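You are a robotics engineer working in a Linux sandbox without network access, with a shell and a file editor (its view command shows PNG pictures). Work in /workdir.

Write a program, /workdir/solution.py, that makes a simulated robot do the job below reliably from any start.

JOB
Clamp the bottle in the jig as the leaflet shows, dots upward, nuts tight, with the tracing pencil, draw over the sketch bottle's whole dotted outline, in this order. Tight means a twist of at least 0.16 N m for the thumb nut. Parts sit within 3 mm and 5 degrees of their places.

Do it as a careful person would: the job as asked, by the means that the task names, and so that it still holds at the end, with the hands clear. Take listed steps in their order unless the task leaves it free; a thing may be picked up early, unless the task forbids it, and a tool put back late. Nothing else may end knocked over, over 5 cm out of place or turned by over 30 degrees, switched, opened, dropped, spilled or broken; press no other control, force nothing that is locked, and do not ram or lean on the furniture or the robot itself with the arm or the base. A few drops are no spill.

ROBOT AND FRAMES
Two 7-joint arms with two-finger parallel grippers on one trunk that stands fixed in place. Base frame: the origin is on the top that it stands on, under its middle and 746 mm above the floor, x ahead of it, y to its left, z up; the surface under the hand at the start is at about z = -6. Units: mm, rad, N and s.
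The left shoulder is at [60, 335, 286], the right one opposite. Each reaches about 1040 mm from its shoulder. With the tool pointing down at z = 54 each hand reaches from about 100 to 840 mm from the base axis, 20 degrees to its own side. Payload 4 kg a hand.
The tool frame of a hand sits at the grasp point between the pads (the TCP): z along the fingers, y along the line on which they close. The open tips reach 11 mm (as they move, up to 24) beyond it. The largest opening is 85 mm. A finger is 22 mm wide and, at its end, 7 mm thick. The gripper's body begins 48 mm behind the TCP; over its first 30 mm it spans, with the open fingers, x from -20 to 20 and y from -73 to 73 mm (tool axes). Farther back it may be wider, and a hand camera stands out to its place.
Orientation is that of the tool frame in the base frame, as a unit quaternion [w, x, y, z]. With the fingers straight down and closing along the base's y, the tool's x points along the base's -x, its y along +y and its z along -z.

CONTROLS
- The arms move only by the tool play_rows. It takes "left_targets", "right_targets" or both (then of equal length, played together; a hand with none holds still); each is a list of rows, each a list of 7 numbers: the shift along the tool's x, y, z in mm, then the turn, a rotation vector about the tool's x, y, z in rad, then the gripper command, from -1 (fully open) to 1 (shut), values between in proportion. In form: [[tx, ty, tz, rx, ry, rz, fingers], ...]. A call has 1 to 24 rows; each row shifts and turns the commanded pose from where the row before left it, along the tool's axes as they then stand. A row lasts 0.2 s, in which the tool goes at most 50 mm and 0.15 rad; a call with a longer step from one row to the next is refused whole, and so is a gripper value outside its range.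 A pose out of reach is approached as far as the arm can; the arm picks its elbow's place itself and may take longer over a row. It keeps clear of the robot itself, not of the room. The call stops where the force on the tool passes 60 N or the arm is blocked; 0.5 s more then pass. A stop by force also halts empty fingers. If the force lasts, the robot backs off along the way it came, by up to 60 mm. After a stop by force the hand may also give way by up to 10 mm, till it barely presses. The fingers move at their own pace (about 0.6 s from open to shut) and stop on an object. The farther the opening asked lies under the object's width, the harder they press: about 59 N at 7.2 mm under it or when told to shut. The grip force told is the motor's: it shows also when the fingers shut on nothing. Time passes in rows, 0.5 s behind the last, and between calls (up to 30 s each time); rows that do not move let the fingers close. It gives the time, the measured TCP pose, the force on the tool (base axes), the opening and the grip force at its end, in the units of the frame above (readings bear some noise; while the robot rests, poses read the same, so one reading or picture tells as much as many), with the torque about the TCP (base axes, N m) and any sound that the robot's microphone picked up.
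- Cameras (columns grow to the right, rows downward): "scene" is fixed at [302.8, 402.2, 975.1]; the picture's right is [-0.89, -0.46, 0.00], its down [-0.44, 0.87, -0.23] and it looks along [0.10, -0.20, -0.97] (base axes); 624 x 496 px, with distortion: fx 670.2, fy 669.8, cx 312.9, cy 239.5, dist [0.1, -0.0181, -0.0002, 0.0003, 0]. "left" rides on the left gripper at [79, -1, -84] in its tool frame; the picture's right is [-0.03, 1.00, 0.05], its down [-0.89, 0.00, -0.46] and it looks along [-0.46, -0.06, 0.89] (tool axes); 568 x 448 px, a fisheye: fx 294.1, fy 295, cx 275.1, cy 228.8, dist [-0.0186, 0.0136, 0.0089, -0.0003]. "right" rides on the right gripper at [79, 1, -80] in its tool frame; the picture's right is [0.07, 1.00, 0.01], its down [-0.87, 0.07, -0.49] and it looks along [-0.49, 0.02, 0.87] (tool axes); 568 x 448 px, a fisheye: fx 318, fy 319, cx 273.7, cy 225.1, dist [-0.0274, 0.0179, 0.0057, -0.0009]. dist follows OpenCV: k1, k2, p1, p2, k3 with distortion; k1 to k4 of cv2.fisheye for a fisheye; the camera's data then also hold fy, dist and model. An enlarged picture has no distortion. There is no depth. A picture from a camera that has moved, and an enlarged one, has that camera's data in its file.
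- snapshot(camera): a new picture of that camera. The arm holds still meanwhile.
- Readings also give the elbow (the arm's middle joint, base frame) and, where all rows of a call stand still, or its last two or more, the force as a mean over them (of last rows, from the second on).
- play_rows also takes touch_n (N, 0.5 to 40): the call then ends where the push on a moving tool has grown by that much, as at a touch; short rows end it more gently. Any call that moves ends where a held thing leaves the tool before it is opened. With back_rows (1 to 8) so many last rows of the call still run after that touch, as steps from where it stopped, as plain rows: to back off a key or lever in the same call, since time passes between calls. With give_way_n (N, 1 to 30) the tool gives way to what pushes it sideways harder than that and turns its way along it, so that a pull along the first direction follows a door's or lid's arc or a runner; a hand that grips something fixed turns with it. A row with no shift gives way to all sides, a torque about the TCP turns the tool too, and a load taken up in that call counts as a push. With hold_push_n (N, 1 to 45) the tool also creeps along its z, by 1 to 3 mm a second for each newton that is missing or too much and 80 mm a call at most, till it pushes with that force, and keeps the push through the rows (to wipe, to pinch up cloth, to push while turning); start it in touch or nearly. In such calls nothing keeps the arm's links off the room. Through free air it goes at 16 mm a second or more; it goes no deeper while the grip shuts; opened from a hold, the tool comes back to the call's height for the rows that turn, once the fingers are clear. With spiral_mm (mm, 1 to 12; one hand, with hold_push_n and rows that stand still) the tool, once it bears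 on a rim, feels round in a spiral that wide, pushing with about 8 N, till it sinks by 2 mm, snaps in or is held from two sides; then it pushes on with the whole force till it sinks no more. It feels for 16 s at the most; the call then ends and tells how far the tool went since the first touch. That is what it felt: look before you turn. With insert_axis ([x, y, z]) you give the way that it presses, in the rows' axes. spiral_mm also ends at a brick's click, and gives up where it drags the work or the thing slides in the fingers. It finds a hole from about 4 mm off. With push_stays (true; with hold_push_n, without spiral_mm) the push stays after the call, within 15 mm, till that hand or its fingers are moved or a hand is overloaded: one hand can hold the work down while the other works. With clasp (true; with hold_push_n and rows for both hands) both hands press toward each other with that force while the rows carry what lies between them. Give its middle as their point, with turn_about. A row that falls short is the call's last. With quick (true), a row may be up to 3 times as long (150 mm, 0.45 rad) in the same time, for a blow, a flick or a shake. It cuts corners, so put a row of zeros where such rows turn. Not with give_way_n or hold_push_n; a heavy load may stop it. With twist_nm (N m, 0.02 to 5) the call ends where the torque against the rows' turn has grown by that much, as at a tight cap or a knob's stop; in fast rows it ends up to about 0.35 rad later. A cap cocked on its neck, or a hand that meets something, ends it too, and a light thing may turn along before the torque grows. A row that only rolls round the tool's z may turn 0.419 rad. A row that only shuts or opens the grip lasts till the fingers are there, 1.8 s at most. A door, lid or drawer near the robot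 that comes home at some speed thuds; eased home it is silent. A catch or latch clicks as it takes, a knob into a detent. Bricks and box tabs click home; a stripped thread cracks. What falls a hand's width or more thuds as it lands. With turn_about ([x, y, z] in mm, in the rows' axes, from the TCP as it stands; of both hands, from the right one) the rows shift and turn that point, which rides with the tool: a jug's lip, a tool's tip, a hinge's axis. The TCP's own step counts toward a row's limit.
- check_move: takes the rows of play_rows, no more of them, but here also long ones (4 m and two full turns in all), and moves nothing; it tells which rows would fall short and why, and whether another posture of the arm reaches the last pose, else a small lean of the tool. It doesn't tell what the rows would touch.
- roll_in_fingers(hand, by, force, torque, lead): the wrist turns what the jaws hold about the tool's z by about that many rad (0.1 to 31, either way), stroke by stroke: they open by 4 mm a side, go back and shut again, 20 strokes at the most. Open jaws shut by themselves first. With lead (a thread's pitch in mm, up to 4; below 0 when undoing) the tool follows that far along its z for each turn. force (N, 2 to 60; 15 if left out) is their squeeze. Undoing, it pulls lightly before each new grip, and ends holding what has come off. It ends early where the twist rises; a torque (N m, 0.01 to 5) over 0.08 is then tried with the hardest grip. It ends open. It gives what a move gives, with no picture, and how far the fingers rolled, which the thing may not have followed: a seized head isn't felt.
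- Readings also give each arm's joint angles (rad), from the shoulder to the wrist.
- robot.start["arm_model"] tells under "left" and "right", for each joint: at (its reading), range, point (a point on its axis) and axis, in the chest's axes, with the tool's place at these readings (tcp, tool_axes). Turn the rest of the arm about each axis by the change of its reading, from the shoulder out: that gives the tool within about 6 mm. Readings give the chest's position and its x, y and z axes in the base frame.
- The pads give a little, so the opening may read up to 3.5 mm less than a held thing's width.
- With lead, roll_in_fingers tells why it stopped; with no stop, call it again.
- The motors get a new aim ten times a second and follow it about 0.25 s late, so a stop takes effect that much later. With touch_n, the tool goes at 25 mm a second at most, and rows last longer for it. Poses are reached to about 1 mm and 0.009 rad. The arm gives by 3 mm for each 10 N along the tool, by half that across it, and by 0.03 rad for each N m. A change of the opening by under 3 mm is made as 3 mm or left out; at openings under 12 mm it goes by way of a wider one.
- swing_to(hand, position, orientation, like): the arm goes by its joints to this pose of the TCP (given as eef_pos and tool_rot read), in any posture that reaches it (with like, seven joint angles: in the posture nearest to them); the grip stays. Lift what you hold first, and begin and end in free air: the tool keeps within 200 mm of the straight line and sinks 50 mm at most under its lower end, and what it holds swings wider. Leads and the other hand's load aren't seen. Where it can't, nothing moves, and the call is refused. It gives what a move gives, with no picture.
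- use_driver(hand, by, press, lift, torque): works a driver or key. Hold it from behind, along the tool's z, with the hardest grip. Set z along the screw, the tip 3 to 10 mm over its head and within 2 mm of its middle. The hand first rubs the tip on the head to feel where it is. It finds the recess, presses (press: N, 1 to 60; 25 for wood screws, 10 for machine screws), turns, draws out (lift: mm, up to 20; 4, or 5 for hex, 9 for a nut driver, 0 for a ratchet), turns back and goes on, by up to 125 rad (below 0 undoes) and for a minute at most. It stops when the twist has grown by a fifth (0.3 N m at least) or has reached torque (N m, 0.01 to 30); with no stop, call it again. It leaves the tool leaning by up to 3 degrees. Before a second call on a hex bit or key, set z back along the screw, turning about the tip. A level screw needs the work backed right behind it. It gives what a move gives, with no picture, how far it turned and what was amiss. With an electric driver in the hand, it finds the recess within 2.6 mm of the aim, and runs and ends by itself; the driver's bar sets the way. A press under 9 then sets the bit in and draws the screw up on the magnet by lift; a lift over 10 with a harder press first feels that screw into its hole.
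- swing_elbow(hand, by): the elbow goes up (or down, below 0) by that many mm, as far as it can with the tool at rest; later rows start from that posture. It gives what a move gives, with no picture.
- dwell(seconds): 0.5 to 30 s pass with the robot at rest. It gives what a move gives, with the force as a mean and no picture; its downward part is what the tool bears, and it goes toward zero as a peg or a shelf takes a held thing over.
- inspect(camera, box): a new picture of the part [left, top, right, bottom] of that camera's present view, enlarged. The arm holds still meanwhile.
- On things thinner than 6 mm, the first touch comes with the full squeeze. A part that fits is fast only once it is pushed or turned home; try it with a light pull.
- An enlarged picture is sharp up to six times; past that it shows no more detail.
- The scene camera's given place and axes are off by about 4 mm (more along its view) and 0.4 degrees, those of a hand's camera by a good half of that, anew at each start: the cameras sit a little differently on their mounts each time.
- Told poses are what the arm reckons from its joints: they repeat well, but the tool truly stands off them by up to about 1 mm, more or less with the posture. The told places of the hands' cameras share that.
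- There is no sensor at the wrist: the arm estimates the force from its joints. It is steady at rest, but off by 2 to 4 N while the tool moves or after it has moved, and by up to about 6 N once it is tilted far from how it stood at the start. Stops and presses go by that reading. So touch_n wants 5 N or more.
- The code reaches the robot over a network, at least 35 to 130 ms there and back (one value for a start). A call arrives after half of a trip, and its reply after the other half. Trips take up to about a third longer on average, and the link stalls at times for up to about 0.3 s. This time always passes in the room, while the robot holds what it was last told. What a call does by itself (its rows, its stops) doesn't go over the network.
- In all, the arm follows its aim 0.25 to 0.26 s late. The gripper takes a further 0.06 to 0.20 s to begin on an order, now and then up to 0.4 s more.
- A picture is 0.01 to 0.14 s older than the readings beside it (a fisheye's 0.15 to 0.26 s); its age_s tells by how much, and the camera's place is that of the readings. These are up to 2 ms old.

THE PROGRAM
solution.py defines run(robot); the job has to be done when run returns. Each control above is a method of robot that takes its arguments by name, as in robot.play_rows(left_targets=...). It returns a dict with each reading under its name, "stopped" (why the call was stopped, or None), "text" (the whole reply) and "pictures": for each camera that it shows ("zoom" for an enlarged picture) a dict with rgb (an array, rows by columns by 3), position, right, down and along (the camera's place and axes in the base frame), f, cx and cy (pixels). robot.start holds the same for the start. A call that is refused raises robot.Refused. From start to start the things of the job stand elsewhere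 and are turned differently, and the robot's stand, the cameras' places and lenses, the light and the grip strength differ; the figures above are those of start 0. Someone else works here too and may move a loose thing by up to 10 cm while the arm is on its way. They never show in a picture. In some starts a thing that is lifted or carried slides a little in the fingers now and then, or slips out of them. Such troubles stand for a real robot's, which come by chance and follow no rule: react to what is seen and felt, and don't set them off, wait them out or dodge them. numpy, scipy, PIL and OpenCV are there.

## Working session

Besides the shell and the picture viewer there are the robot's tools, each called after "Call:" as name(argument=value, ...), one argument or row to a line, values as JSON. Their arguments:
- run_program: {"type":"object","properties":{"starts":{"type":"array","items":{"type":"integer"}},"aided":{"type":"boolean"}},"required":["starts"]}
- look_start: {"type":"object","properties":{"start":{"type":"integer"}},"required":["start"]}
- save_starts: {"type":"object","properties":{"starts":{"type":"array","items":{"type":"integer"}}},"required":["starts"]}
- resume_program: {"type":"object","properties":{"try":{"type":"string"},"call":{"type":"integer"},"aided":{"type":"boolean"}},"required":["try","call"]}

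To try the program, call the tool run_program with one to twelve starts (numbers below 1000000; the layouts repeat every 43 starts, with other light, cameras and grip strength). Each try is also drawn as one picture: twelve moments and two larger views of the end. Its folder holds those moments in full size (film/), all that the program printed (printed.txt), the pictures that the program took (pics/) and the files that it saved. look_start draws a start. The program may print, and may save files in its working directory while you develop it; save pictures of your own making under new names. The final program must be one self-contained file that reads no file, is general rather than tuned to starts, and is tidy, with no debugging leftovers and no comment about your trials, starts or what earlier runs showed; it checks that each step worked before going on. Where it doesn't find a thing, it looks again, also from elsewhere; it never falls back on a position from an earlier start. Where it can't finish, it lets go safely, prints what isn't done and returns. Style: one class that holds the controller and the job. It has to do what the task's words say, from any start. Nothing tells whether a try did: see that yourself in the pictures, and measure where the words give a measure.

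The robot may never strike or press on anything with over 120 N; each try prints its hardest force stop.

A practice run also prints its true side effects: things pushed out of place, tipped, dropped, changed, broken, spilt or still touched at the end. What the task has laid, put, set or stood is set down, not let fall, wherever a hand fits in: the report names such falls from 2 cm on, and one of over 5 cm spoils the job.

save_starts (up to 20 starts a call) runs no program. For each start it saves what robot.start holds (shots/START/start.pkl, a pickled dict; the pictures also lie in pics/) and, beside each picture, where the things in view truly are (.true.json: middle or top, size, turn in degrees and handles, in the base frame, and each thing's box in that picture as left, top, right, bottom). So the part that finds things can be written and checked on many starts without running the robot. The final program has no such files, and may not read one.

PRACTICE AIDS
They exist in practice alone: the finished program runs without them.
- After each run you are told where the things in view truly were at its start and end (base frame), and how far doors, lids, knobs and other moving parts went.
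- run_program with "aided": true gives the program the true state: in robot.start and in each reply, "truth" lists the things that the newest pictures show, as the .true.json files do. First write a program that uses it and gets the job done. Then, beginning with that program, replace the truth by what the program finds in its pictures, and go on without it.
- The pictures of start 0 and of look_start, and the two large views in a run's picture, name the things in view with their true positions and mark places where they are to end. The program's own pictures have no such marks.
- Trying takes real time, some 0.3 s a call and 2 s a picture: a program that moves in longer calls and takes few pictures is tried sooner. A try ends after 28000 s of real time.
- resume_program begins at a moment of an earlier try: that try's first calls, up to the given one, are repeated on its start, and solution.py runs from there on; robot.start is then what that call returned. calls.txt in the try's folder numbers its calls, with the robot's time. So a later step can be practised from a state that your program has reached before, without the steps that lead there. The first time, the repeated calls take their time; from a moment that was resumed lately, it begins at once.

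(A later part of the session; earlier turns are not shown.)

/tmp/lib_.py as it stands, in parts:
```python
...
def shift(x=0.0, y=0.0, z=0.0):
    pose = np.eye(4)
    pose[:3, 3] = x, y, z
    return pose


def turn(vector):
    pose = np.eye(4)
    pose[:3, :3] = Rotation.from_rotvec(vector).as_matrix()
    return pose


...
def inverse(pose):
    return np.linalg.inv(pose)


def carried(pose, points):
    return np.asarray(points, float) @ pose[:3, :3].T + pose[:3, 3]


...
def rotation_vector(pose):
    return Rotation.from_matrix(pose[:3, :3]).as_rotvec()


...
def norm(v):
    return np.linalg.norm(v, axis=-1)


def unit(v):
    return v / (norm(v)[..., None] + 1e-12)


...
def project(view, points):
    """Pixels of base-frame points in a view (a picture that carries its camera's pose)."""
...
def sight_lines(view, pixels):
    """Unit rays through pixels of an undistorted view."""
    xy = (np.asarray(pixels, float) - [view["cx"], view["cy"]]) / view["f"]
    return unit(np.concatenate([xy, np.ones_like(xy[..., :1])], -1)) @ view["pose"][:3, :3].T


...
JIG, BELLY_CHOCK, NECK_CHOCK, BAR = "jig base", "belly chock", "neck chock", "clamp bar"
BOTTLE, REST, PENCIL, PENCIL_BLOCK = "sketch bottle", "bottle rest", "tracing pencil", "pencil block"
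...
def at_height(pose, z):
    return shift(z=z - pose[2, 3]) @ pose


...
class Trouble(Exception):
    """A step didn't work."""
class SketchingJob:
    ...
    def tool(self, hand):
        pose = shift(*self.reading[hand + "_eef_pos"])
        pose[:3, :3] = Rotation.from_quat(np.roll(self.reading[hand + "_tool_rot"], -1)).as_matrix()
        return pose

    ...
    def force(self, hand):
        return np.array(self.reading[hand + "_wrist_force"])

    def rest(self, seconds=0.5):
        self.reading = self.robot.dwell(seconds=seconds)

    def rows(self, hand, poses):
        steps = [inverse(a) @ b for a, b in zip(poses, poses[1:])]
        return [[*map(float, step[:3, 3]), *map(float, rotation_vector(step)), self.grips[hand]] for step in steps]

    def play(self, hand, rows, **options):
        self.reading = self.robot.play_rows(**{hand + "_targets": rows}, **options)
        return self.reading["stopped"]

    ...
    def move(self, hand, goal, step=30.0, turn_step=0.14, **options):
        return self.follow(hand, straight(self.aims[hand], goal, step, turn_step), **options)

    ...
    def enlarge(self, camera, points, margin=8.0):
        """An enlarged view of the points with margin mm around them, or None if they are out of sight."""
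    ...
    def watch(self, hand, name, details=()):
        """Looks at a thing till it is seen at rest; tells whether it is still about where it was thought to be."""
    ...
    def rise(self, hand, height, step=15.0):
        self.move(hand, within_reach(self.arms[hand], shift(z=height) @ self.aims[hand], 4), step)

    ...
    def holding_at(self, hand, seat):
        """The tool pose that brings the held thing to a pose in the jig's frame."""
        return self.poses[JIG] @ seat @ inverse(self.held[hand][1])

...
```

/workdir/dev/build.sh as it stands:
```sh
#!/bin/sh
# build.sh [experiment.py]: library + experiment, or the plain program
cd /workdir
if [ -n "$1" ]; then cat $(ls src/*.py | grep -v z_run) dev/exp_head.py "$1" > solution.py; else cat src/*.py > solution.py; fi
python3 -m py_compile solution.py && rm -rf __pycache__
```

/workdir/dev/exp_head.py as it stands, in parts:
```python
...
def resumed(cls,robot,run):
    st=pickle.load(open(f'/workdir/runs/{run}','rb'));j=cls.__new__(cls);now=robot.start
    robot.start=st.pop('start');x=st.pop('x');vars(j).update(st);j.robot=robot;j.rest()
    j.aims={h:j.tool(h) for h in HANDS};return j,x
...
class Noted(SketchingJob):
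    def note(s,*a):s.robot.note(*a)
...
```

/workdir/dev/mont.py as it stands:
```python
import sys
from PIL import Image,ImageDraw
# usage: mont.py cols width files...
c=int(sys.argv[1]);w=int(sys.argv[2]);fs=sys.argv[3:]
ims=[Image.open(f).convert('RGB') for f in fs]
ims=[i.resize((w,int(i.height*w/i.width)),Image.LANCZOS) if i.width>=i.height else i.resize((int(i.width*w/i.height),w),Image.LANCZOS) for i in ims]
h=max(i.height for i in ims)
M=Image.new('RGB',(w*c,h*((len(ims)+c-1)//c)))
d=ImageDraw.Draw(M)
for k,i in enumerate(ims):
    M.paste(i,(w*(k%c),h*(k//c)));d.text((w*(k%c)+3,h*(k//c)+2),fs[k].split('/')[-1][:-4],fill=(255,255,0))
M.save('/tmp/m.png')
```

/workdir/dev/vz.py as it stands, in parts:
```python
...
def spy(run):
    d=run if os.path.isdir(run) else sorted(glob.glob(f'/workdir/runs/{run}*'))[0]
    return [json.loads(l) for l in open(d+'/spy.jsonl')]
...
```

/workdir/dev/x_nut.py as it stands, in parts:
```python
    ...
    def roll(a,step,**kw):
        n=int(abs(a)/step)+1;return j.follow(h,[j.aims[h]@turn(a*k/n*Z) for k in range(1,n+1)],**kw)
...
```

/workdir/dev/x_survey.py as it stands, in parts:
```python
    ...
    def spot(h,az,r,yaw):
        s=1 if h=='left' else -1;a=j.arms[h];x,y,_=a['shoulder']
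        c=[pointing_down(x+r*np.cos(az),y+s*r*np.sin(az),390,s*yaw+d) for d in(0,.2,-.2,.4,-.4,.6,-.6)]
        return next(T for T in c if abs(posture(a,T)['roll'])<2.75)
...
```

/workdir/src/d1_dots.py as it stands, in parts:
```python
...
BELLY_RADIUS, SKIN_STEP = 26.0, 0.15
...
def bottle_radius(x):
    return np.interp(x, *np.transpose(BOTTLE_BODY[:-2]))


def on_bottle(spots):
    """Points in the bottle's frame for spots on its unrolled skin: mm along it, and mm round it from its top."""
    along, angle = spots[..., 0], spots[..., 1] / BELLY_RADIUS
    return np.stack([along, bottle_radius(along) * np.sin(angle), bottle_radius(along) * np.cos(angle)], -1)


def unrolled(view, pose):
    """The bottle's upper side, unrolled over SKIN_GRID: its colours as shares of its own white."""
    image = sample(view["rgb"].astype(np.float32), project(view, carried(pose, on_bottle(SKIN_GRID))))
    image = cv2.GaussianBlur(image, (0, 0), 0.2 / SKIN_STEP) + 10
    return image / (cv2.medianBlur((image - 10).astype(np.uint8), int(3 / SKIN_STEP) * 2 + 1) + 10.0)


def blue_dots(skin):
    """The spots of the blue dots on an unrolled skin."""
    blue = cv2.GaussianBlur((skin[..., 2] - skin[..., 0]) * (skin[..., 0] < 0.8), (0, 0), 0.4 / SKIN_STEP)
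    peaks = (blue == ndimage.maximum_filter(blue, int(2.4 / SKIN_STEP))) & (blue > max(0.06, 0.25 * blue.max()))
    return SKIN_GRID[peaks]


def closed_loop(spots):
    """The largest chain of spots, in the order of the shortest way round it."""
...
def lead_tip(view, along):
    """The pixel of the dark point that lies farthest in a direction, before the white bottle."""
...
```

View /tmp/m.png

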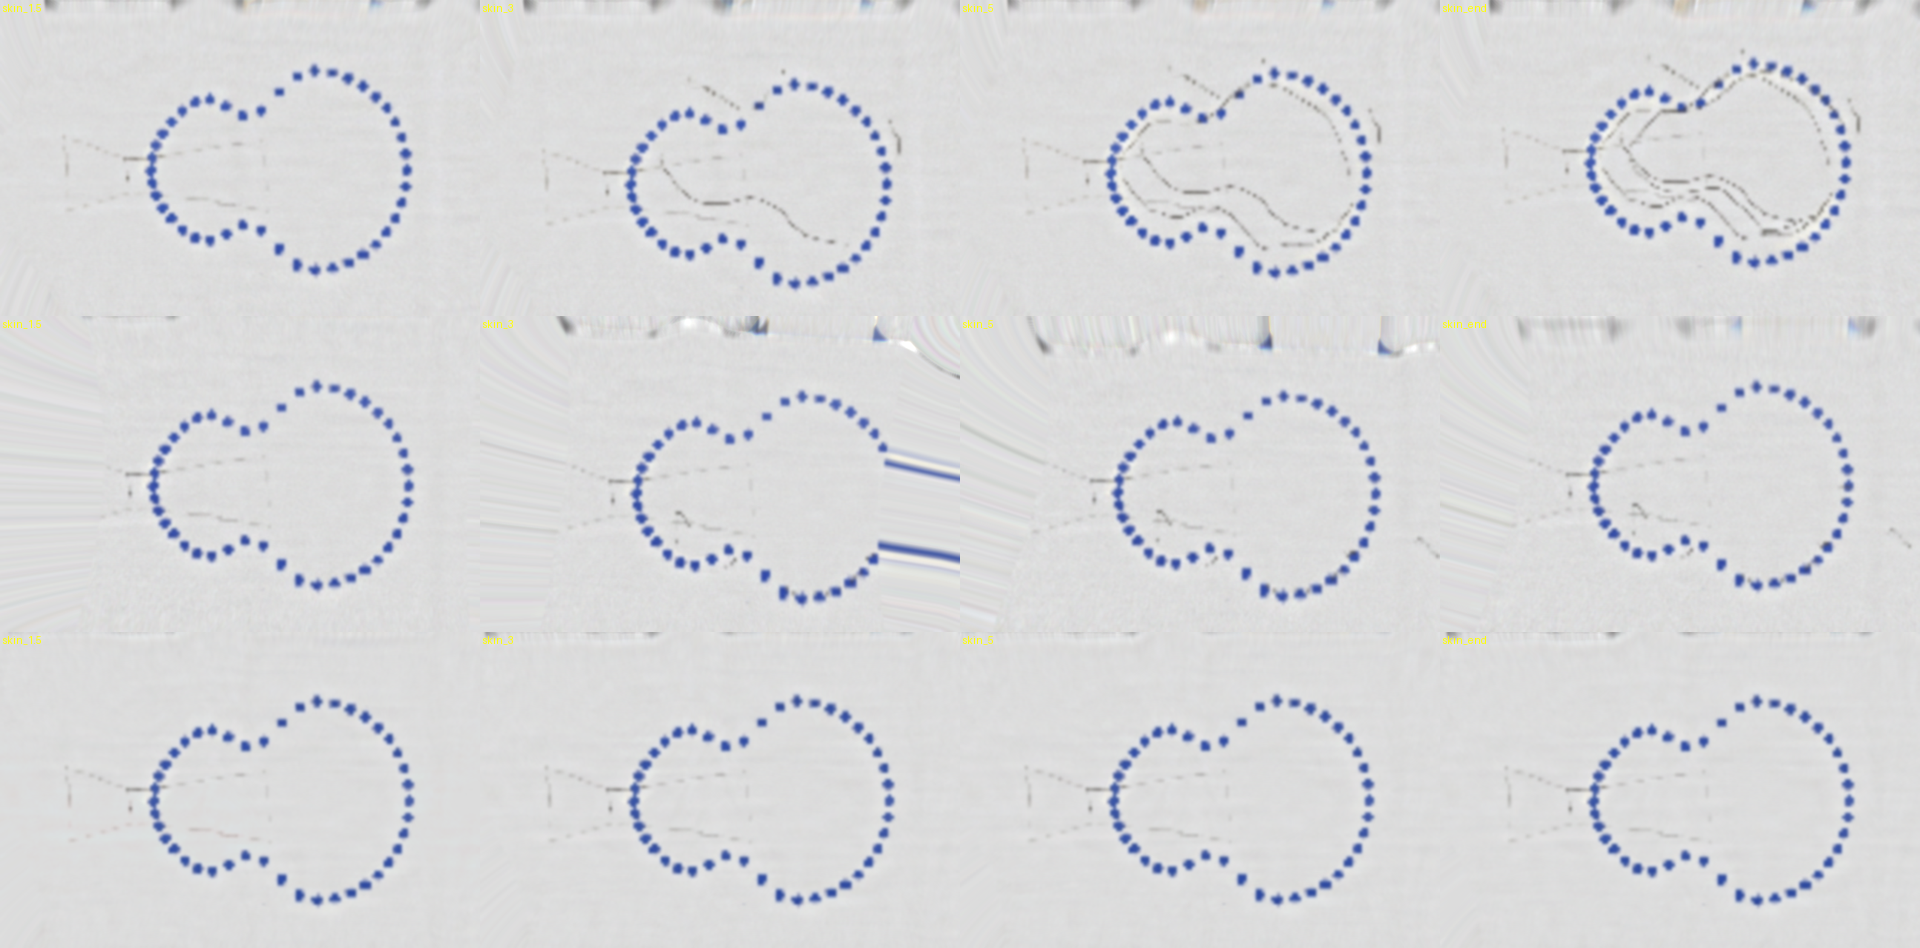

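```bash
cd /workdir/dev && python3 - <<'E'
from vz import *
L=spy('028_start21')
for e in L:
    if 'r' in e and (14<=e['n']<=31 or 286<=e['n']<=319) and 'left_eef_pos' in e['r']:
        h='left' if 'left_targets' in e['kw'] else 'right';r=e['r']
        print(e['n'],np.round(np.sum(e['kw'][h+'_targets'],0)[:3],2),r[h+'_eef_pos'],r[h+'_joint angles'],r[h+'_wrist_force'],r[h+'_torque'])
E
```

```text
14 [-2.05 -0.08  3.54] [184.8, 37.1, 157.6] [0.911, 0.414, -0.44, 1.922, 0.229, 0.848, 1.595] [0.2, 1.6, -0.4] [-0.13, -0.12, 0.11]
15 [-0.27  0.04  0.82] [184.6, 37.2, 156.2] [0.911, 0.415, -0.44, 1.923, 0.23, 0.845, 1.595] [0.6, 1.2, -0.6] [0.14, 0.03, 0.16]
16 [-0.17  0.01  0.36] [185.8, 37.1, 156.7] [0.908, 0.415, -0.44, 1.923, 0.23, 0.845, 1.597] [0.8, 0.9, -0.8] [-0.08, 0.18, 0.04]
17 [-0.17  0.01  0.36] [185.6, 37.1, 156.5] [0.909, 0.415, -0.44, 1.923, 0.23, 0.845, 1.597] [0.6, 0.9, -0.7] [-0.09, 0.15, 0.04]
18 [-0.17  0.01  0.36] [185.7, 37.1, 155.4] [0.909, 0.417, -0.438, 1.925, 0.232, 0.841, 1.595] [1.9, 0.8, -0.7] [0.02, 0.36, 0.21]
19 [-0.17  0.01  0.36] [185.7, 37.1, 155.5] [0.909, 0.417, -0.438, 1.925, 0.232, 0.841, 1.595] [1.8, 0.9, -0.7] [0.0, 0.35, 0.21]
20 [-0.17  0.01  0.36] [185.7, 37.1, 155.5] [0.909, 0.417, -0.438, 1.925, 0.232, 0.841, 1.595] [2.0, 0.8, -0.7] [0.01, 0.39, 0.21]
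21 [-0.17  0.01  0.36] [186.6, 36.9, 154.1] [0.908, 0.419, -0.438, 1.925, 0.234, 0.84, 1.597] [2.6, 1.0, -0.9] [-0.01, 0.28, 0.23]
22 [-0.17  0.01  0.36] [186.6, 37.1, 154.3] [0.908, 0.419, -0.438, 1.925, 0.234, 0.84, 1.597] [2.5, 0.9, -0.9] [0.0, 0.27, 0.22]
23 [-0.17  0.01  0.36] [186.7, 36.9, 153.2] [0.909, 0.422, -0.436, 1.927, 0.234, 0.836, 1.595] [1.8, 0.9, -0.6] [-0.05, 0.21, 0.2]
24 [-0.17  0.01  0.36] [186.8, 37.0, 153.3] [0.909, 0.421, -0.436, 1.927, 0.234, 0.836, 1.595] [1.9, 1.0, -0.7] [-0.06, 0.21, 0.2]
25 [-0.17  0.01  0.36] [186.8, 37.0, 153.3] [0.909, 0.421, -0.436, 1.927, 0.234, 0.836, 1.595] [1.7, 0.9, -0.6] [-0.05, 0.19, 0.2]
26 [-0.17  0.01  0.36] [187.6, 36.7, 152.2] [0.906, 0.424, -0.436, 1.929, 0.236, 0.833, 1.597] [1.0, 0.7, -0.7] [0.1, 0.23, 0.01]
27 [-0.17  0.01  0.36] [187.5, 36.8, 152.3] [0.908, 0.424, -0.436, 1.929, 0.236, 0.833, 1.597] [1.1, 0.6, -0.9] [0.1, 0.22, 0.02]
28 [-0.17  0.01  0.36] [187.5, 36.8, 152.3] [0.908, 0.424, -0.436, 1.929, 0.236, 0.833, 1.597] [1.3, 0.8, -0.9] [0.08, 0.24, 0.02]
29 [-0.17  0.01  0.36] [187.5, 37.1, 152.0] [0.908, 0.424, -0.436, 1.929, 0.236, 0.831, 1.597] [1.2, 1.5, 1.1] [0.25, 0.2, 0.08]
30 [-0.17  0.01  0.36] [187.6, 36.9, 152.0] [0.908, 0.424, -0.436, 1.929, 0.236, 0.831, 1.597] [1.0, 1.5, 1.4] [0.25, 0.17, 0.09]
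31 [-0.17  0.01  0.36] [188.0, 36.9, 151.9] [0.902, 0.426, -0.438, 1.927, 0.234, 0.833, 1.602] [0.1, 1.2, 2.1] [0.14, 0.38, 0.1]
286 [-0.49  6.58 -2.92] [169.0, 23.8, 151.3] [0.918, 0.394, -0.459, 1.983, 0.236, 0.812, 1.559] [3.4, -0.1, -1.6] [0.05, 0.4, 0.16]
287 [-2.48  0.87  2.84] [172.0, 24.2, 149.1] [0.913, 0.401, -0.456, 1.983, 0.239, 0.805, 1.562] [1.0, -1.0, -0.8] [0.19, 0.04, 0.19]
288 [-0.34  0.22  0.73] [171.7, 24.5, 147.6] [0.916, 0.405, -0.456, 1.983, 0.241, 0.803, 1.56] [1.5, -0.5, -0.3] [0.06, 0.25, 0.16]
289 [-0.24  0.1   0.31] [171.8, 24.6, 147.8] [0.915, 0.403, -0.456, 1.983, 0.241, 0.803, 1.56] [1.4, -0.7, -0.3] [0.09, 0.22, 0.16]
290 [-0.24  0.1   0.31] [173.1, 24.6, 147.8] [0.913, 0.405, -0.456, 1.983, 0.241, 0.803, 1.562] [2.2, -1.0, 0.0] [0.16, 0.22, 0.2]
291 [-0.24  0.1   0.31] [173.0, 24.6, 147.7] [0.913, 0.405, -0.456, 1.983, 0.241, 0.803, 1.562] [2.2, -1.1, 0.0] [0.18, 0.22, 0.2]
292 [-0.24  0.1   0.31] [172.9, 24.4, 146.5] [0.915, 0.407, -0.454, 1.984, 0.243, 0.799, 1.56] [1.6, -0.9, -0.1] [0.27, 0.15, 0.06]
293 [-0.24  0.1   0.31] [173.0, 24.5, 146.6] [0.915, 0.407, -0.454, 1.984, 0.243, 0.799, 1.56] [1.6, -0.9, -0.2] [0.28, 0.14, 0.06]
294 [-0.24  0.1   0.31] [173.0, 24.5, 146.6] [0.915, 0.407, -0.454, 1.984, 0.243, 0.799, 1.56] [1.6, -0.9, -0.2] [0.27, 0.14, 0.06]
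295 [-0.24  0.1   0.31] [173.6, 24.8, 146.0] [0.909, 0.408, -0.456, 1.984, 0.243, 0.798, 1.564] [1.7, -0.1, 0.4] [0.24, 0.19, 0.14]
296 [-0.24  0.1   0.31] [173.5, 24.8, 146.0] [0.913, 0.408, -0.454, 1.984, 0.244, 0.798, 1.562] [2.0, -0.4, 0.2] [0.22, 0.18, 0.13]
297 [-0.24  0.1   0.31] [173.5, 24.8, 146.0] [0.913, 0.408, -0.454, 1.984, 0.244, 0.798, 1.562] [1.7, -0.4, 0.3] [0.22, 0.13, 0.14]
298 [-0.24  0.1   0.31] [173.8, 25.4, 145.7] [0.909, 0.412, -0.456, 1.981, 0.241, 0.799, 1.567] [1.6, -0.9, 2.1] [0.19, 0.57, 0.12]
299 [-0.24  0.1   0.31] [173.8, 25.4, 145.7] [0.909, 0.412, -0.456, 1.981, 0.241, 0.799, 1.567] [1.7, -1.1, 2.1] [0.21, 0.58, 0.13]
300 [-0.24  0.1   0.31] [173.8, 25.4, 145.7] [0.909, 0.412, -0.456, 1.981, 0.241, 0.799, 1.567] [1.6, -1.0, 2.0] [0.2, 0.56, 0.13]
301 [-0.24  0.1   0.31] [173.8, 25.4, 145.7] [0.909, 0.412, -0.456, 1.981, 0.241, 0.799, 1.567] [1.8, -1.1, 2.0] [0.2, 0.6, 0.13]
302 [-0.24  0.1   0.31] [173.8, 25.8, 145.5] [0.911, 0.415, -0.456, 1.976, 0.243, 0.805, 1.566] [0.6, -2.1, 5.2] [0.11, 0.57, 0.15]
303 [ 6.19 -2.57 -7.95] [168.7, 24.0, 151.9] [0.916, 0.393, -0.463, 1.984, 0.237, 0.812, 1.555] [2.8, 0.3, -1.4] [0.05, 0.45, -0.01]
304 [-3.42  5.74 -3.61] [172.7, 28.7, 156.0] [0.929, 0.394, -0.438, 1.958, 0.22, 0.833, 1.581] [1.8, -1.2, -1.7] [0.3, 0.14, -0.07]
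305 [-1.86  0.94  3.69] [174.5, 29.5, 152.1] [0.929, 0.403, -0.435, 1.96, 0.225, 0.82, 1.58] [1.9, 0.6, -0.4] [0.12, 0.27, 0.2]
306 [-0.44  0.26  0.73] [174.6, 29.6, 150.8] [0.93, 0.405, -0.435, 1.962, 0.227, 0.817, 1.578] [1.4, -0.1, -0.9] [0.23, 0.14, 0.02]
307 [-0.18  0.08  0.35] [174.6, 29.6, 150.9] [0.93, 0.405, -0.435, 1.962, 0.227, 0.817, 1.578] [1.4, 0.0, -0.8] [0.21, 0.13, 0.02]
308 [-0.18  0.08  0.35] [174.6, 29.6, 150.9] [0.93, 0.405, -0.435, 1.962, 0.227, 0.817, 1.578] [1.6, 0.0, -0.8] [0.21, 0.15, 0.03]
309 [-0.18  0.08  0.35] [175.2, 30.1, 150.6] [0.93, 0.408, -0.433, 1.96, 0.229, 0.817, 1.578] [2.2, 0.3, -1.7] [0.22, 0.17, 0.14]
310 [-0.18  0.08  0.35] [175.0, 30.0, 150.7] [0.93, 0.407, -0.433, 1.96, 0.229, 0.817, 1.578] [2.3, 0.4, -1.9] [0.2, 0.18, 0.14]
311 [-0.18  0.08  0.35] [176.2, 30.0, 149.4] [0.929, 0.41, -0.433, 1.962, 0.23, 0.813, 1.58] [2.1, -0.1, -1.1] [0.12, 0.25, 0.15]
312 [-0.18  0.08  0.35] [176.1, 30.0, 149.5] [0.929, 0.41, -0.433, 1.962, 0.23, 0.813, 1.58] [2.1, 0.0, -1.3] [0.09, 0.26, 0.14]
313 [-0.18  0.08  0.35] [176.1, 30.0, 149.5] [0.929, 0.41, -0.433, 1.962, 0.23, 0.813, 1.58] [1.9, 0.1, -1.1] [0.08, 0.22, 0.15]
314 [-0.18  0.08  0.35] [176.1, 30.0, 149.5] [0.929, 0.41, -0.433, 1.962, 0.23, 0.813, 1.58] [1.9, 0.1, -1.3] [0.09, 0.22, 0.15]
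315 [-0.18  0.08  0.35] [176.3, 30.1, 148.8] [0.929, 0.41, -0.433, 1.963, 0.23, 0.812, 1.578] [2.5, -0.2, -0.7] [0.33, 0.27, 0.31]
316 [-0.18  0.08  0.35] [176.3, 30.1, 148.8] [0.929, 0.41, -0.433, 1.963, 0.23, 0.812, 1.578] [2.8, -0.3, -0.6] [0.34, 0.32, 0.32]
317 [-0.18  0.08  0.35] [176.4, 30.9, 148.5] [0.927, 0.415, -0.433, 1.958, 0.229, 0.815, 1.581] [1.0, -0.4, 1.6] [0.14, 0.22, 0.03]
318 [-0.18  0.08  0.35] [176.4, 30.8, 148.6] [0.927, 0.414, -0.433, 1.958, 0.229, 0.815, 1.581] [0.9, -0.3, 1.6] [0.17, 0.23, 0.03]
319 [-0.18  0.08  0.35] [176.6, 30.8, 148.6] [0.923, 0.414, -0.435, 1.958, 0.227, 0.815, 1.585] [0.0, -0.5, 2.2] [0.19, 0.28, 0.02]
```

```bash
cd /workdir && cat > dev/x_fine.py <<'E'
def run(robot):
    robot=Spy(robot);j,(h,seat)=resumed(Aided,robot,'027_start21/pencil.pkl');N=robot.note
    base=j.holding_at(h,at_height(seat,115));j.move(h,base,20)
    for tag,f in (('plain',lambda k:np.eye(4)),('roll',lambda k:turn(0.02*(-1)**k*Z)),('roll.06',lambda k:turn(0.06*(-1)**k*Z)),('x',lambda k:shift(x=1.6*(-1)**k)),('y',lambda k:shift(y=1.6*(-1)**k)),('circle3',lambda k:shift(20*np.cos(k*.16)-20,20*np.sin(k*.16))),('circle1.5',lambda k:shift(20*np.cos(k*.08)-20,20*np.sin(k*.08)))):
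        j.move(h,shift(z=4)@base);j.move(h,base);E=[];F=[]
        for k in range(1,40 if tag=='circle3' else 17):
            g=shift(z=-0.25*k)@base@f(k);j.move(h,g,pressing=True);E.append(carried(j.tool(h),70*Z)-carried(g,70*Z));F.append(j.force(h))
        for a in range(3):N(tag,'xyz'[a],' '.join('%.1f'%e[a] for e in E))
        if tag=='circle3':
            for a in range(3):N(tag,'F'+'xyz'[a],' '.join('%.1f'%e[a] for e in F))
E
dev/build.sh dev/x_fine.py
```

```text
(no output)
```

Call:
resume_program(
  try="027_start21",
  call=648,
  aided=true,
)

```text
start 21: the program ran to its end; ended at 1112 s after 151 calls; force stops 0; side effects: none; picture: runs/029_start21/film.png
truly, at the start (base frame, mm): jig base middle [206.0, -18.0, 45.0], turned 108.0 degrees; belly chock middle [193.0, 328.0, 10.0], turned -90.0 degrees; neck chock middle [281.0, 175.0, 15.0], turned -89.0 degrees; sketch bottle middle [227.0, -328.0, 34.0], turned -115.0 degrees; clamp bar middle [331.0, -53.0, 7.0], turned -8.0 degrees; thumb nut middle [392.0, 115.0, 2.0], turned -33.0 degrees; thumb nut middle [390.0, -86.0, 2.0], turned -116.0 degrees; tracing pencil middle [392.0, -170.0, 63.0], turned 174.0 degrees; sketching leaflet middle [563.0, 39.0, 129.0], turned -84.0 degrees; pencil block middle [392.0, -170.0, 18.0], turned -64.0 degrees; acrylic tub middle [687.0, -446.0, 32.0], turned -129.0 degrees; bottle rest middle [236.0, -332.0, 12.0], turned 155.0 degrees
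truly, at the end (base frame, mm): jig base middle [206.0, -18.0, 45.0], turned 108.0 degrees; belly chock middle [192.0, 24.0, 30.0], turned 108.0 degrees; neck chock middle [226.0, -80.0, 35.0], turned 108.0 degrees; sketch bottle middle [206.0, -18.0, 54.0], turned -162.0 degrees; clamp bar middle [226.0, -80.0, 67.0], turned 108.0 degrees; thumb nut middle [191.0, -91.0, 86.0], turned 150.0 degrees; thumb nut middle [262.0, -68.0, 86.0], turned 134.0 degrees; tracing pencil middle [212.0, 32.0, 160.0], turned 154.0 degrees; pencil block middle [392.0, -170.0, 18.0], turned -64.0 degrees; sketching leaflet middle [563.0, 39.0, 129.0], turned -84.0 degrees; bottle rest middle [236.0, -332.0, 12.0], turned 155.0 degrees
```

```bash
cd /workdir/dev && python3 show.py 029_start21 -n | cut -d'#' -f2
```

```text
 plain x 0.2 0.2 0.2 0.3 0.3 0.3 0.3 0.3 0.3 0.2 0.2 0.2 0.2 0.2 0.3 0.3
 plain y 0.5 0.5 0.6 0.4 0.4 0.5 0.4 0.5 0.4 0.5 0.5 0.5 0.5 0.5 0.6 0.6
 plain z 0.1 0.3 0.6 -0.6 -0.1 0.1 0.3 0.6 0.9 -0.2 0.2 0.4 0.7 0.9 0.3 0.6
 roll x 0.1 0.1 0.0 0.2 -0.3 -0.2 -0.3 -0.2 -0.2 -0.2 -0.3 -0.4 -0.2 -0.4 -0.3 -0.5
 roll y 0.1 0.1 0.4 0.1 0.3 0.7 0.7 0.4 0.3 0.3 0.6 0.5 0.3 0.5 0.5 0.2
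 roll z 0.2 0.3 0.8 0.8 -0.0 0.7 1.0 0.9 0.1 0.3 0.7 0.6 1.0 0.9 1.4 1.3
 roll.06 x 0.1 -0.2 0.1 -0.6 -0.7 -0.5 -0.6 -0.5 -0.2 -0.0 -0.1 -0.0 -0.1 -0.1 -0.3 -0.5
 roll.06 y 0.2 0.5 0.2 0.1 0.4 0.3 0.4 0.3 0.5 0.5 0.3 0.4 0.4 0.6 0.6 0.4
 roll.06 z -0.0 0.6 0.6 0.4 0.8 0.6 1.1 0.8 0.3 1.3 1.3 1.1 0.6 0.9 1.2 0.8
 x x -0.2 -0.3 -0.1 -0.2 -0.2 -0.7 -0.4 -0.6 0.2 -0.1 -0.5 -0.1 0.0 -0.1 -0.3 -0.4
 x y -0.1 0.3 0.1 0.4 0.3 0.3 0.3 0.2 0.0 0.2 0.1 0.2 -0.1 0.4 0.4 0.4
 x z 0.4 0.8 0.4 0.7 0.9 0.9 1.2 0.2 0.8 0.8 1.1 1.2 1.4 1.3 1.6 1.7
 y x -0.3 -0.1 0.2 -0.1 -0.5 -0.2 -0.1 -0.2 -0.1 -0.3 -0.3 -0.3 -0.5 -0.3 -0.5 -0.4
 y y -0.1 0.4 -0.2 -0.0 0.4 0.4 0.2 0.3 0.1 0.2 0.5 0.5 0.5 0.7 0.2 -0.2
 y z 0.6 0.9 0.7 0.0 0.2 0.5 0.7 0.6 1.0 0.9 0.9 1.0 1.0 1.1 1.2 1.2
 circle3 x -0.7 -0.5 -0.8 -0.4 -0.2 -0.7 -0.6 -0.6 -0.8 -0.2 0.1 -0.6 -0.1 0.1 0.2 -0.7 -0.4 -0.5 0.1 0.1 0.3 -0.1 0.0 -0.2 0.1 0.4 0.1 -0.1 -0.1 -0.4 -0.5 -0.3 0.3 -0.2 -0.5 0.2 -0.1 -0.8 -0.1
 circle3 y -0.1 0.4 0.2 -0.3 -0.7 -0.1 -0.2 0.0 0.2 0.1 0.4 0.1 0.3 -0.0 0.3 -0.1 0.3 -0.1 0.7 0.5 -0.0 0.7 0.2 -0.0 0.1 0.5 0.1 0.2 -0.4 -0.3 0.2 0.2 -0.3 -0.2 -0.2 -0.1 -0.1 0.0 -0.2
 circle3 z 1.1 1.0 1.2 1.2 0.2 0.9 1.4 1.6 1.6 0.8 0.8 1.1 1.4 1.5 1.9 1.8 1.2 1.4 1.3 1.8 2.0 1.8 2.0 1.7 2.1 2.4 2.5 1.5 1.7 1.7 2.2 2.8 2.7 1.6 2.2 2.5 2.4 2.5 2.9
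 circle3 Fx 2.1 1.7 2.7 1.6 1.2 2.3 1.4 0.4 1.4 1.1 1.4 2.7 1.5 1.4 1.5 2.5 2.7 1.7 1.3 2.5 3.0 2.3 3.0 2.0 2.3 1.7 1.5 3.1 2.7 2.6 2.5 3.4 3.0 2.4 2.9 4.3 3.1 4.0 2.2
 circle3 Fy 0.0 0.2 -0.6 0.2 -0.8 -0.2 0.0 0.1 -0.4 0.5 -0.7 0.4 1.2 0.7 0.0 0.2 0.1 1.4 1.1 0.8 1.5 1.3 2.2 0.9 0.5 1.0 0.6 -0.1 0.3 -0.4 -0.2 0.2 -0.5 -0.5 -0.8 -1.4 -0.5 -1.2 -1.0
 circle3 Fz -1.0 -0.5 -1.2 -2.2 -0.3 -1.0 -1.1 -0.6 -0.9 -0.8 -0.6 -1.0 -0.9 -1.2 0.2 -0.4 -1.6 -0.5 -1.8 -1.5 -1.4 -2.3 -1.8 0.7 -0.5 0.3 -0.4 -2.5 -1.5 -0.9 -1.0 -1.6 -1.3 -0.9 -0.9 -2.5 -1.4 -0.4 -1.7
 circle1.5 x -0.5 -0.5 -0.6 -1.0 -0.7 -0.3 -1.1 -0.6 -0.7 -1.0 -0.5 -1.0 -0.8 -0.8 0.2 -0.8
 circle1.5 y 0.1 -0.1 0.0 0.1 -0.5 -0.5 -0.4 -0.2 -0.5 -0.5 -0.2 -0.2 0.2 0.1 0.3 -0.1
 circle1.5 z 0.5 0.7 0.9 1.3 1.3 1.5 1.5 0.9 1.4 1.3 2.0 1.6 0.9 1.5 1.8 1.8
```

```bash
cd /workdir
cat >> src/d1_dots.py <<'E'


def evenly(loop, spacing):
    """Spots at about that spacing round a closed loop."""
    loop = np.vstack([loop, loop[:1]])
    lengths = np.append(0, np.cumsum(norm(np.diff(loop, axis=0))))
    at = np.linspace(0, lengths[-1], int(lengths[-1] / spacing) + 1, endpoint=False)
    return np.column_stack([np.interp(at, lengths, part) for part in loop.T])


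def common_shift(known, seen, limit=12.0):
    """The shift that brings the most known spots onto seen ones, and how many these are."""
    shifts = (seen[:, None] - known).reshape(-1, 2)
    shifts = shifts[norm(shifts) < limit]
    if not len(shifts):
        return np.zeros(2), 0
    agree = cdist(shifts, shifts) < 0.8
    best = agree[agree.sum(1).argmax()]
    return shifts[best].mean(0), best.sum()


def skin_height(points):
    """How far points in the bottle's frame lie above its skin."""
    return norm(points[..., 1:]) - bottle_radius(points[..., 0])
E
cat > src/j_draw.py <<'E'

    # ------------------------------------------------------------ drawing

    def skin(self, hand):
        """A new picture of the bottle's upper side, unrolled."""
        pose = self.poses[BOTTLE]
        view = self.enlarge(hand, carried(pose, on_bottle(np.array([(x, u) for x in (-3, 64) for u in (-28, 0, 28)]))), 5)
        if view is None:
            raise Trouble("the bottle is out of sight")
        self.note("skin", view["file"])
        return unrolled(view, pose)

    def tip(self, hand):
        """Where the pencil's tip is, in the bottle's frame."""
        return (inverse(self.poses[BOTTLE]) @ self.tool(hand) @ self.held[hand][1])[:3, 3]

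    def tip_at(self, hand, spot, height):
        """The tool pose that brings the pencil's tip to a height above a spot of the bottle's skin."""
        point = on_bottle(spot)
        point = carried(self.poses[BOTTLE], point + height * unit(point * [0, 1, 1]))
        return shift(*(point - (self.aims[hand] @ self.held[hand][1])[:3, 3])) @ self.aims[hand]

    def tip_ray(self, hand):
        """Points in the tool frame, on the camera's line of sight to the pencil's tip."""
        ends = carried(self.tool(hand) @ self.held[hand][1], [5 * Z, 0 * Z])
        view = self.enlarge(hand, ends[1], 11)
        pixel = lead_tip(view, unit(np.diff(project(view, ends), axis=0)[0]))
        self.note("tip", view["file"], pixel)
        if pixel is None:
            raise Trouble("the pencil's tip isn't seen")
        return self.mounts[hand][:3, 3] + np.outer(np.arange(140, 210, 0.1), sight_lines(view, pixel) @ view["tool"][:3, :3])

    def touch_down(self, hand, spot, height, depth):
        """Lowers the pencil onto a spot from a height above the skin, by depth at most; gives the height of the touch."""
        self.move(hand, self.tip_at(hand, spot, height), 10)
        down = (self.tip_at(hand, spot, 0) - self.tip_at(hand, spot, 1))[:3, 3]
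        pushes = [-self.force(hand) @ down]
        heights = [skin_height(self.tip(hand))]
        for _ in range(int(depth / 0.4)):
            self.move(hand, shift(*0.4 * down) @ self.aims[hand], pressing=True)
            pushes.append(-self.force(hand) @ down)
            heights.append(skin_height(self.tip(hand)))
            if pushes[-1] - np.median(pushes[-6:-1]) > 1.6:
                self.note("touch", spot.round(1), "F", np.round(pushes, 1), "h", np.round(heights, 1))
                return skin_height(self.tip(hand))
        raise Trouble("the pencil doesn't touch the bottle")

    def register(self, hand, dots):
        """With the tip on the bottle, finds from pictures where the dots and the tip are by now."""
        (along, around), count = common_shift(dots, blue_dots(self.skin(hand)))
        self.note("register", round(along, 2), round(around, 2), count)
        if count < 12:
            raise Trouble("the dots aren't where they were")
        self.poses[BOTTLE] = self.poses[BOTTLE] @ shift(x=along) @ turn(-around / BELLY_RADIUS * X)
        ray = self.tip_ray(hand)
        inside = skin_height(carried(inverse(self.poses[BOTTLE]) @ self.tool(hand), ray)) < 0
        self.held[hand][1][:3, 3] = ray[inside.argmax()]
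        self.note("  tip", self.held[hand][1][:3, 3])
E
cat > dev/x_draw.py <<'E'
MODE='flick'
def look(j,h,seat,tag):
    j.move(h,at_height(j.aims[h],j.holding_at(h,at_height(seat,122))[2,3]),15)
    j.move(h,j.holding_at(h,at_height(seat,122))@shift(x=-65));j.watch(h,BOTTLE)
    sk=j.skin(h);cv2.imwrite(f'skin_{tag}.png',(sk[...,::-1]*220).clip(0,255).astype(np.uint8))
    d=closed_loop(blue_dots(sk));R=inverse(j.poses[JIG])@j.poses[BOTTLE];j.note('LOOK',R[:3,3],'roll',np.degrees(d[:,1].mean()/26-rotation_vector(R)[0]))
    return d
def run(robot):
    robot=Spy(robot);j,(h,seat)=resumed(Aided,robot,'027_start21/pencil.pkl');N=robot.note
    d=look(j,h,seat,0);d=np.roll(d,-d[:,0].argmax(),0);S=evenly(d,3);n=len(S)
    j.move(h,j.tip_at(h,d.mean(0),35),20);j.move(h,j.tip_at(h,d.mean(0),12),10);j.rest(1)
    ray=j.tip_ray(h);P=j.held[h][1];P[:3,3]=ray[abs(ray[:,2]-P[2,3]).argmin()]
    j.touch_down(h,S[0],5,12);j.register(h,d);H=0;j.move(h,j.tip_at(h,S[0],4))
    def off(s):q=j.tip(h);return (np.array([q[0],26*np.arctan2(q[1],q[2]),skin_height(q)])-[*s,0]).round(1)
    if MODE=='flick':
      for k in range(n):
        H=j.touch_down(h,S[k],H+1.6,7)
        if k%8==7:j.register(h,d);H=0
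        o=[off(S[k])];F=[]
        a=skin_height((inverse(j.poses[BOTTLE])@j.aims[h]@j.held[h][1])[:3,3]);o.append(round(a-H,1))
        for i,r in ((1,-0.6),(2,0.3)):
            j.move(h,j.tip_at(h,S[(k+i)%n],H+r),pressing=True);o+=[off(S[(k+i)%n]),(j.force(h)@j.poses[BOTTLE][:3,:3]).round(1)]
        j.move(h,j.tip_at(h,S[(k+2)%n],H+3.5));N('   flick',*o)
    else:
      j.touch_down(h,S[0],1.6,7)
      for k in range(0,n,6):
        W=[j.tip_at(h,(S[(k+i//2)%n]+S[(k+(i+1)//2)%n])/2,0) for i in range(13)]
        j.play(h,j.rows(h,W),hold_push_n=1.0);N('hold',S[(k+6)%n],off(S[(k+6)%n]),j.force(h)@j.poses[BOTTLE][:3,:3])
      j.aims[h]=j.tool(h)
    j.rise(h,10);look(j,h,seat,1)
E
dev/build.sh dev/x_draw.py
```

```text
(no output)
```

Call:
resume_program(
  try="027_start21",
  call=648,
  aided=true,
)

```text
start 21: the program crashed; ended at 1079 s after 110 calls; force stops 0; side effects: none; picture: runs/030_start21/film.png
truly, at the start (base frame, mm): jig base middle [206.0, -18.0, 45.0], turned 108.0 degrees; belly chock middle [193.0, 328.0, 10.0], turned -90.0 degrees; neck chock middle [281.0, 175.0, 15.0], turned -89.0 degrees; sketch bottle middle [227.0, -328.0, 34.0], turned -115.0 degrees; clamp bar middle [331.0, -53.0, 7.0], turned -8.0 degrees; thumb nut middle [392.0, 115.0, 2.0], turned -33.0 degrees; thumb nut middle [390.0, -86.0, 2.0], turned -116.0 degrees; tracing pencil middle [392.0, -170.0, 63.0], turned 174.0 degrees; sketching leaflet middle [563.0, 39.0, 129.0], turned -84.0 degrees; pencil block middle [392.0, -170.0, 18.0], turned -64.0 degrees; acrylic tub middle [687.0, -446.0, 32.0], turned -129.0 degrees; bottle rest middle [236.0, -332.0, 12.0], turned 155.0 degrees
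truly, at the end (base frame, mm): jig base middle [206.0, -18.0, 45.0], turned 108.0 degrees; belly chock middle [193.0, 24.0, 30.0], turned 108.0 degrees; neck chock middle [226.0, -80.0, 35.0], turned 108.0 degrees; sketch bottle middle [208.0, -23.0, 54.0], turned -162.0 degrees; clamp bar middle [226.0, -80.0, 67.0], turned 108.0 degrees; thumb nut middle [191.0, -91.0, 86.0], turned 150.0 degrees; tracing pencil middle [175.0, 23.0, 129.0], turned -179.0 degrees; pencil block middle [392.0, -170.0, 18.0], turned -64.0 degrees; sketching leaflet middle [563.0, 39.0, 129.0], turned -84.0 degrees; bottle rest middle [236.0, -332.0, 12.0], turned 155.0 degrees
Traceback (most recent call last):
  File "solution.py", line 1493, in run
    if k%8==7:j.register(h,d);H=0
              ~~~~~~~~~~^^^^^
  File "solution.py", line 1428, in register
    raise Trouble("the dots aren't where they were")
<run_path>.Trouble: the dots aren't where they were
```

```bash
cd /workdir/dev && python3 show.py 030_start21 -n | cut -d'#' -f2 | sed 's/  */ /g' | cut -c1-230; python3 mont.py 4 480 $(ls ../runs/030_start21/pics/*zoom.png | tail -8)
```

```text
 sight sketch bottle 0.97 [-0.43 1.02 1.43] [0. 0. 0.02]
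 sight sketch bottle 0.97 [0. 0. 0.07] [0. 0. 0.]
 skin pics/715_zoom.png
 LOOK [-0.08 0.72 61.86] roll 5.0287740847585685
 tip pics/719_zoom.png [287.77 294.14]
 touch [57.6 2.3] F [-1.4 -1.2 -1.9 -1.8 -1.9 -1.5 -1.7 -1.5 -2.1 -1.8 -1.4 -1.4 -1.4 -1.1 -0.9 -1. -0.7 -0.7 1. ] h [ 5.1 5. 3.6 3.9 3.8 2.8 3. 3. 1.8 1.9 0.7 0.9 0.9 -0.1 -0. -0. -1.4 -1.2 -1.6]
 skin pics/739_zoom.png
 register 0.34 0.5 33
 tip pics/740_zoom.png [286.99 289.24]
 tip [ 0.37 -0.2 70.36]
 touch [57.6 2.3] F [-1. -1.1 -1.7 -1.5 -0.5 -0.7 -0.6 1. ] h [ 1.9 1.8 0.6 0.8 -0.1 0. -0.1 -0.3]
 flick [ 0.8 0.2 -0.3] -0.8 [ 0.1 -1. -0. ] [-0.3 -5.2 0.9] [-0.5 0.3 0.4] [-0.5 -2.7 1. ]
 touch [57.4 5.3] F [-1.6 -1.7 -1.9 -2.1 -0.7 -1.2 0.7] h [ 1.7 1.8 0.5 0.7 0.1 0.1 -0.2]
 flick [ 0.4 0.8 -0.2] -0.7 [ 0.1 -0.8 -0.1] [-0.1 -2.4 0.1] [-0.3 -0.4 0.3] [-0.1 -3. -0.8]
 touch [56.7 8.2] F [-2. -2.1 -1.5 -1.4 -1.3 0.6] h [1.4 1.6 0.6 0.7 0.4 0. ]
 flick [0.7 0.1 0. ] -0.7 [ 0.8 -1.2 0.2] [-0.7 -3.3 1.4] [0.2 0.2 0.6] [-0.2 -1.7 -1. ]
 touch [55.7 10.9] F [-2.5 -1.5 -1.3 -1.2 -1.1 1. ] h [2. 1.4 0.7 0.4 0.4 0.2]
 flick [0.1 0.1 0.2] -0.4 [ 1. -2.3 0.4] [ 0.4 -2.8 3.1] [ 0.7 -0.2 0.5] [ 0. -1.9 2.2]
 touch [54.3 13.5] F [-2.3 -2.3 -2.3 -1.5 -2.7 -0.3] h [1.4 1.4 1.4 0.5 0.8 0.4]
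 flick [ 1.1 -0.1 0.4] -0.9 [ 1.6 -0.8 0.6] [ 2.5 -2.5 0.5] [ 0.3 -0.1 1. ] [ 1.3 -2.6 -1.4]
 touch [52.5 15.9] F [-2.1 -2. -2. -1.4 -1.5 -1.2 0.5] h [1.5 1.8 1.8 0.7 0.8 0.5 0.3]
 flick [0.2 0. 0.3] -0.9 [ 0.5 -0.4 0.4] [ 1.6 -0.8 0.3] [-0.3 0.1 0.9] [ 1. -1.2 -1.4]
 touch [50.4 18. ] F [-2.9 -2.8 -2.8 -2.7 -2.8 -2.5 -0.5] h [2.1 1.6 1.6 1.6 0.5 0.9 0.2]
 flick [ 0.5 -0.3 0.2] -0.6 [ 0.1 -0.3 0.3] [ 0.3 -2. -0.4] [-0.3 0.4 0.7] [ 0.4 -3. -1. ]
 touch [48.1 19.7] F [-0.9 -0.4 -1.7 -1.8 -1.6 -1.7 1.3] h [2.1 2.1 1.4 0.7 0.7 0.7 0.1]
 skin pics/818_zoom.png
 register -3.64 10.74 7
```

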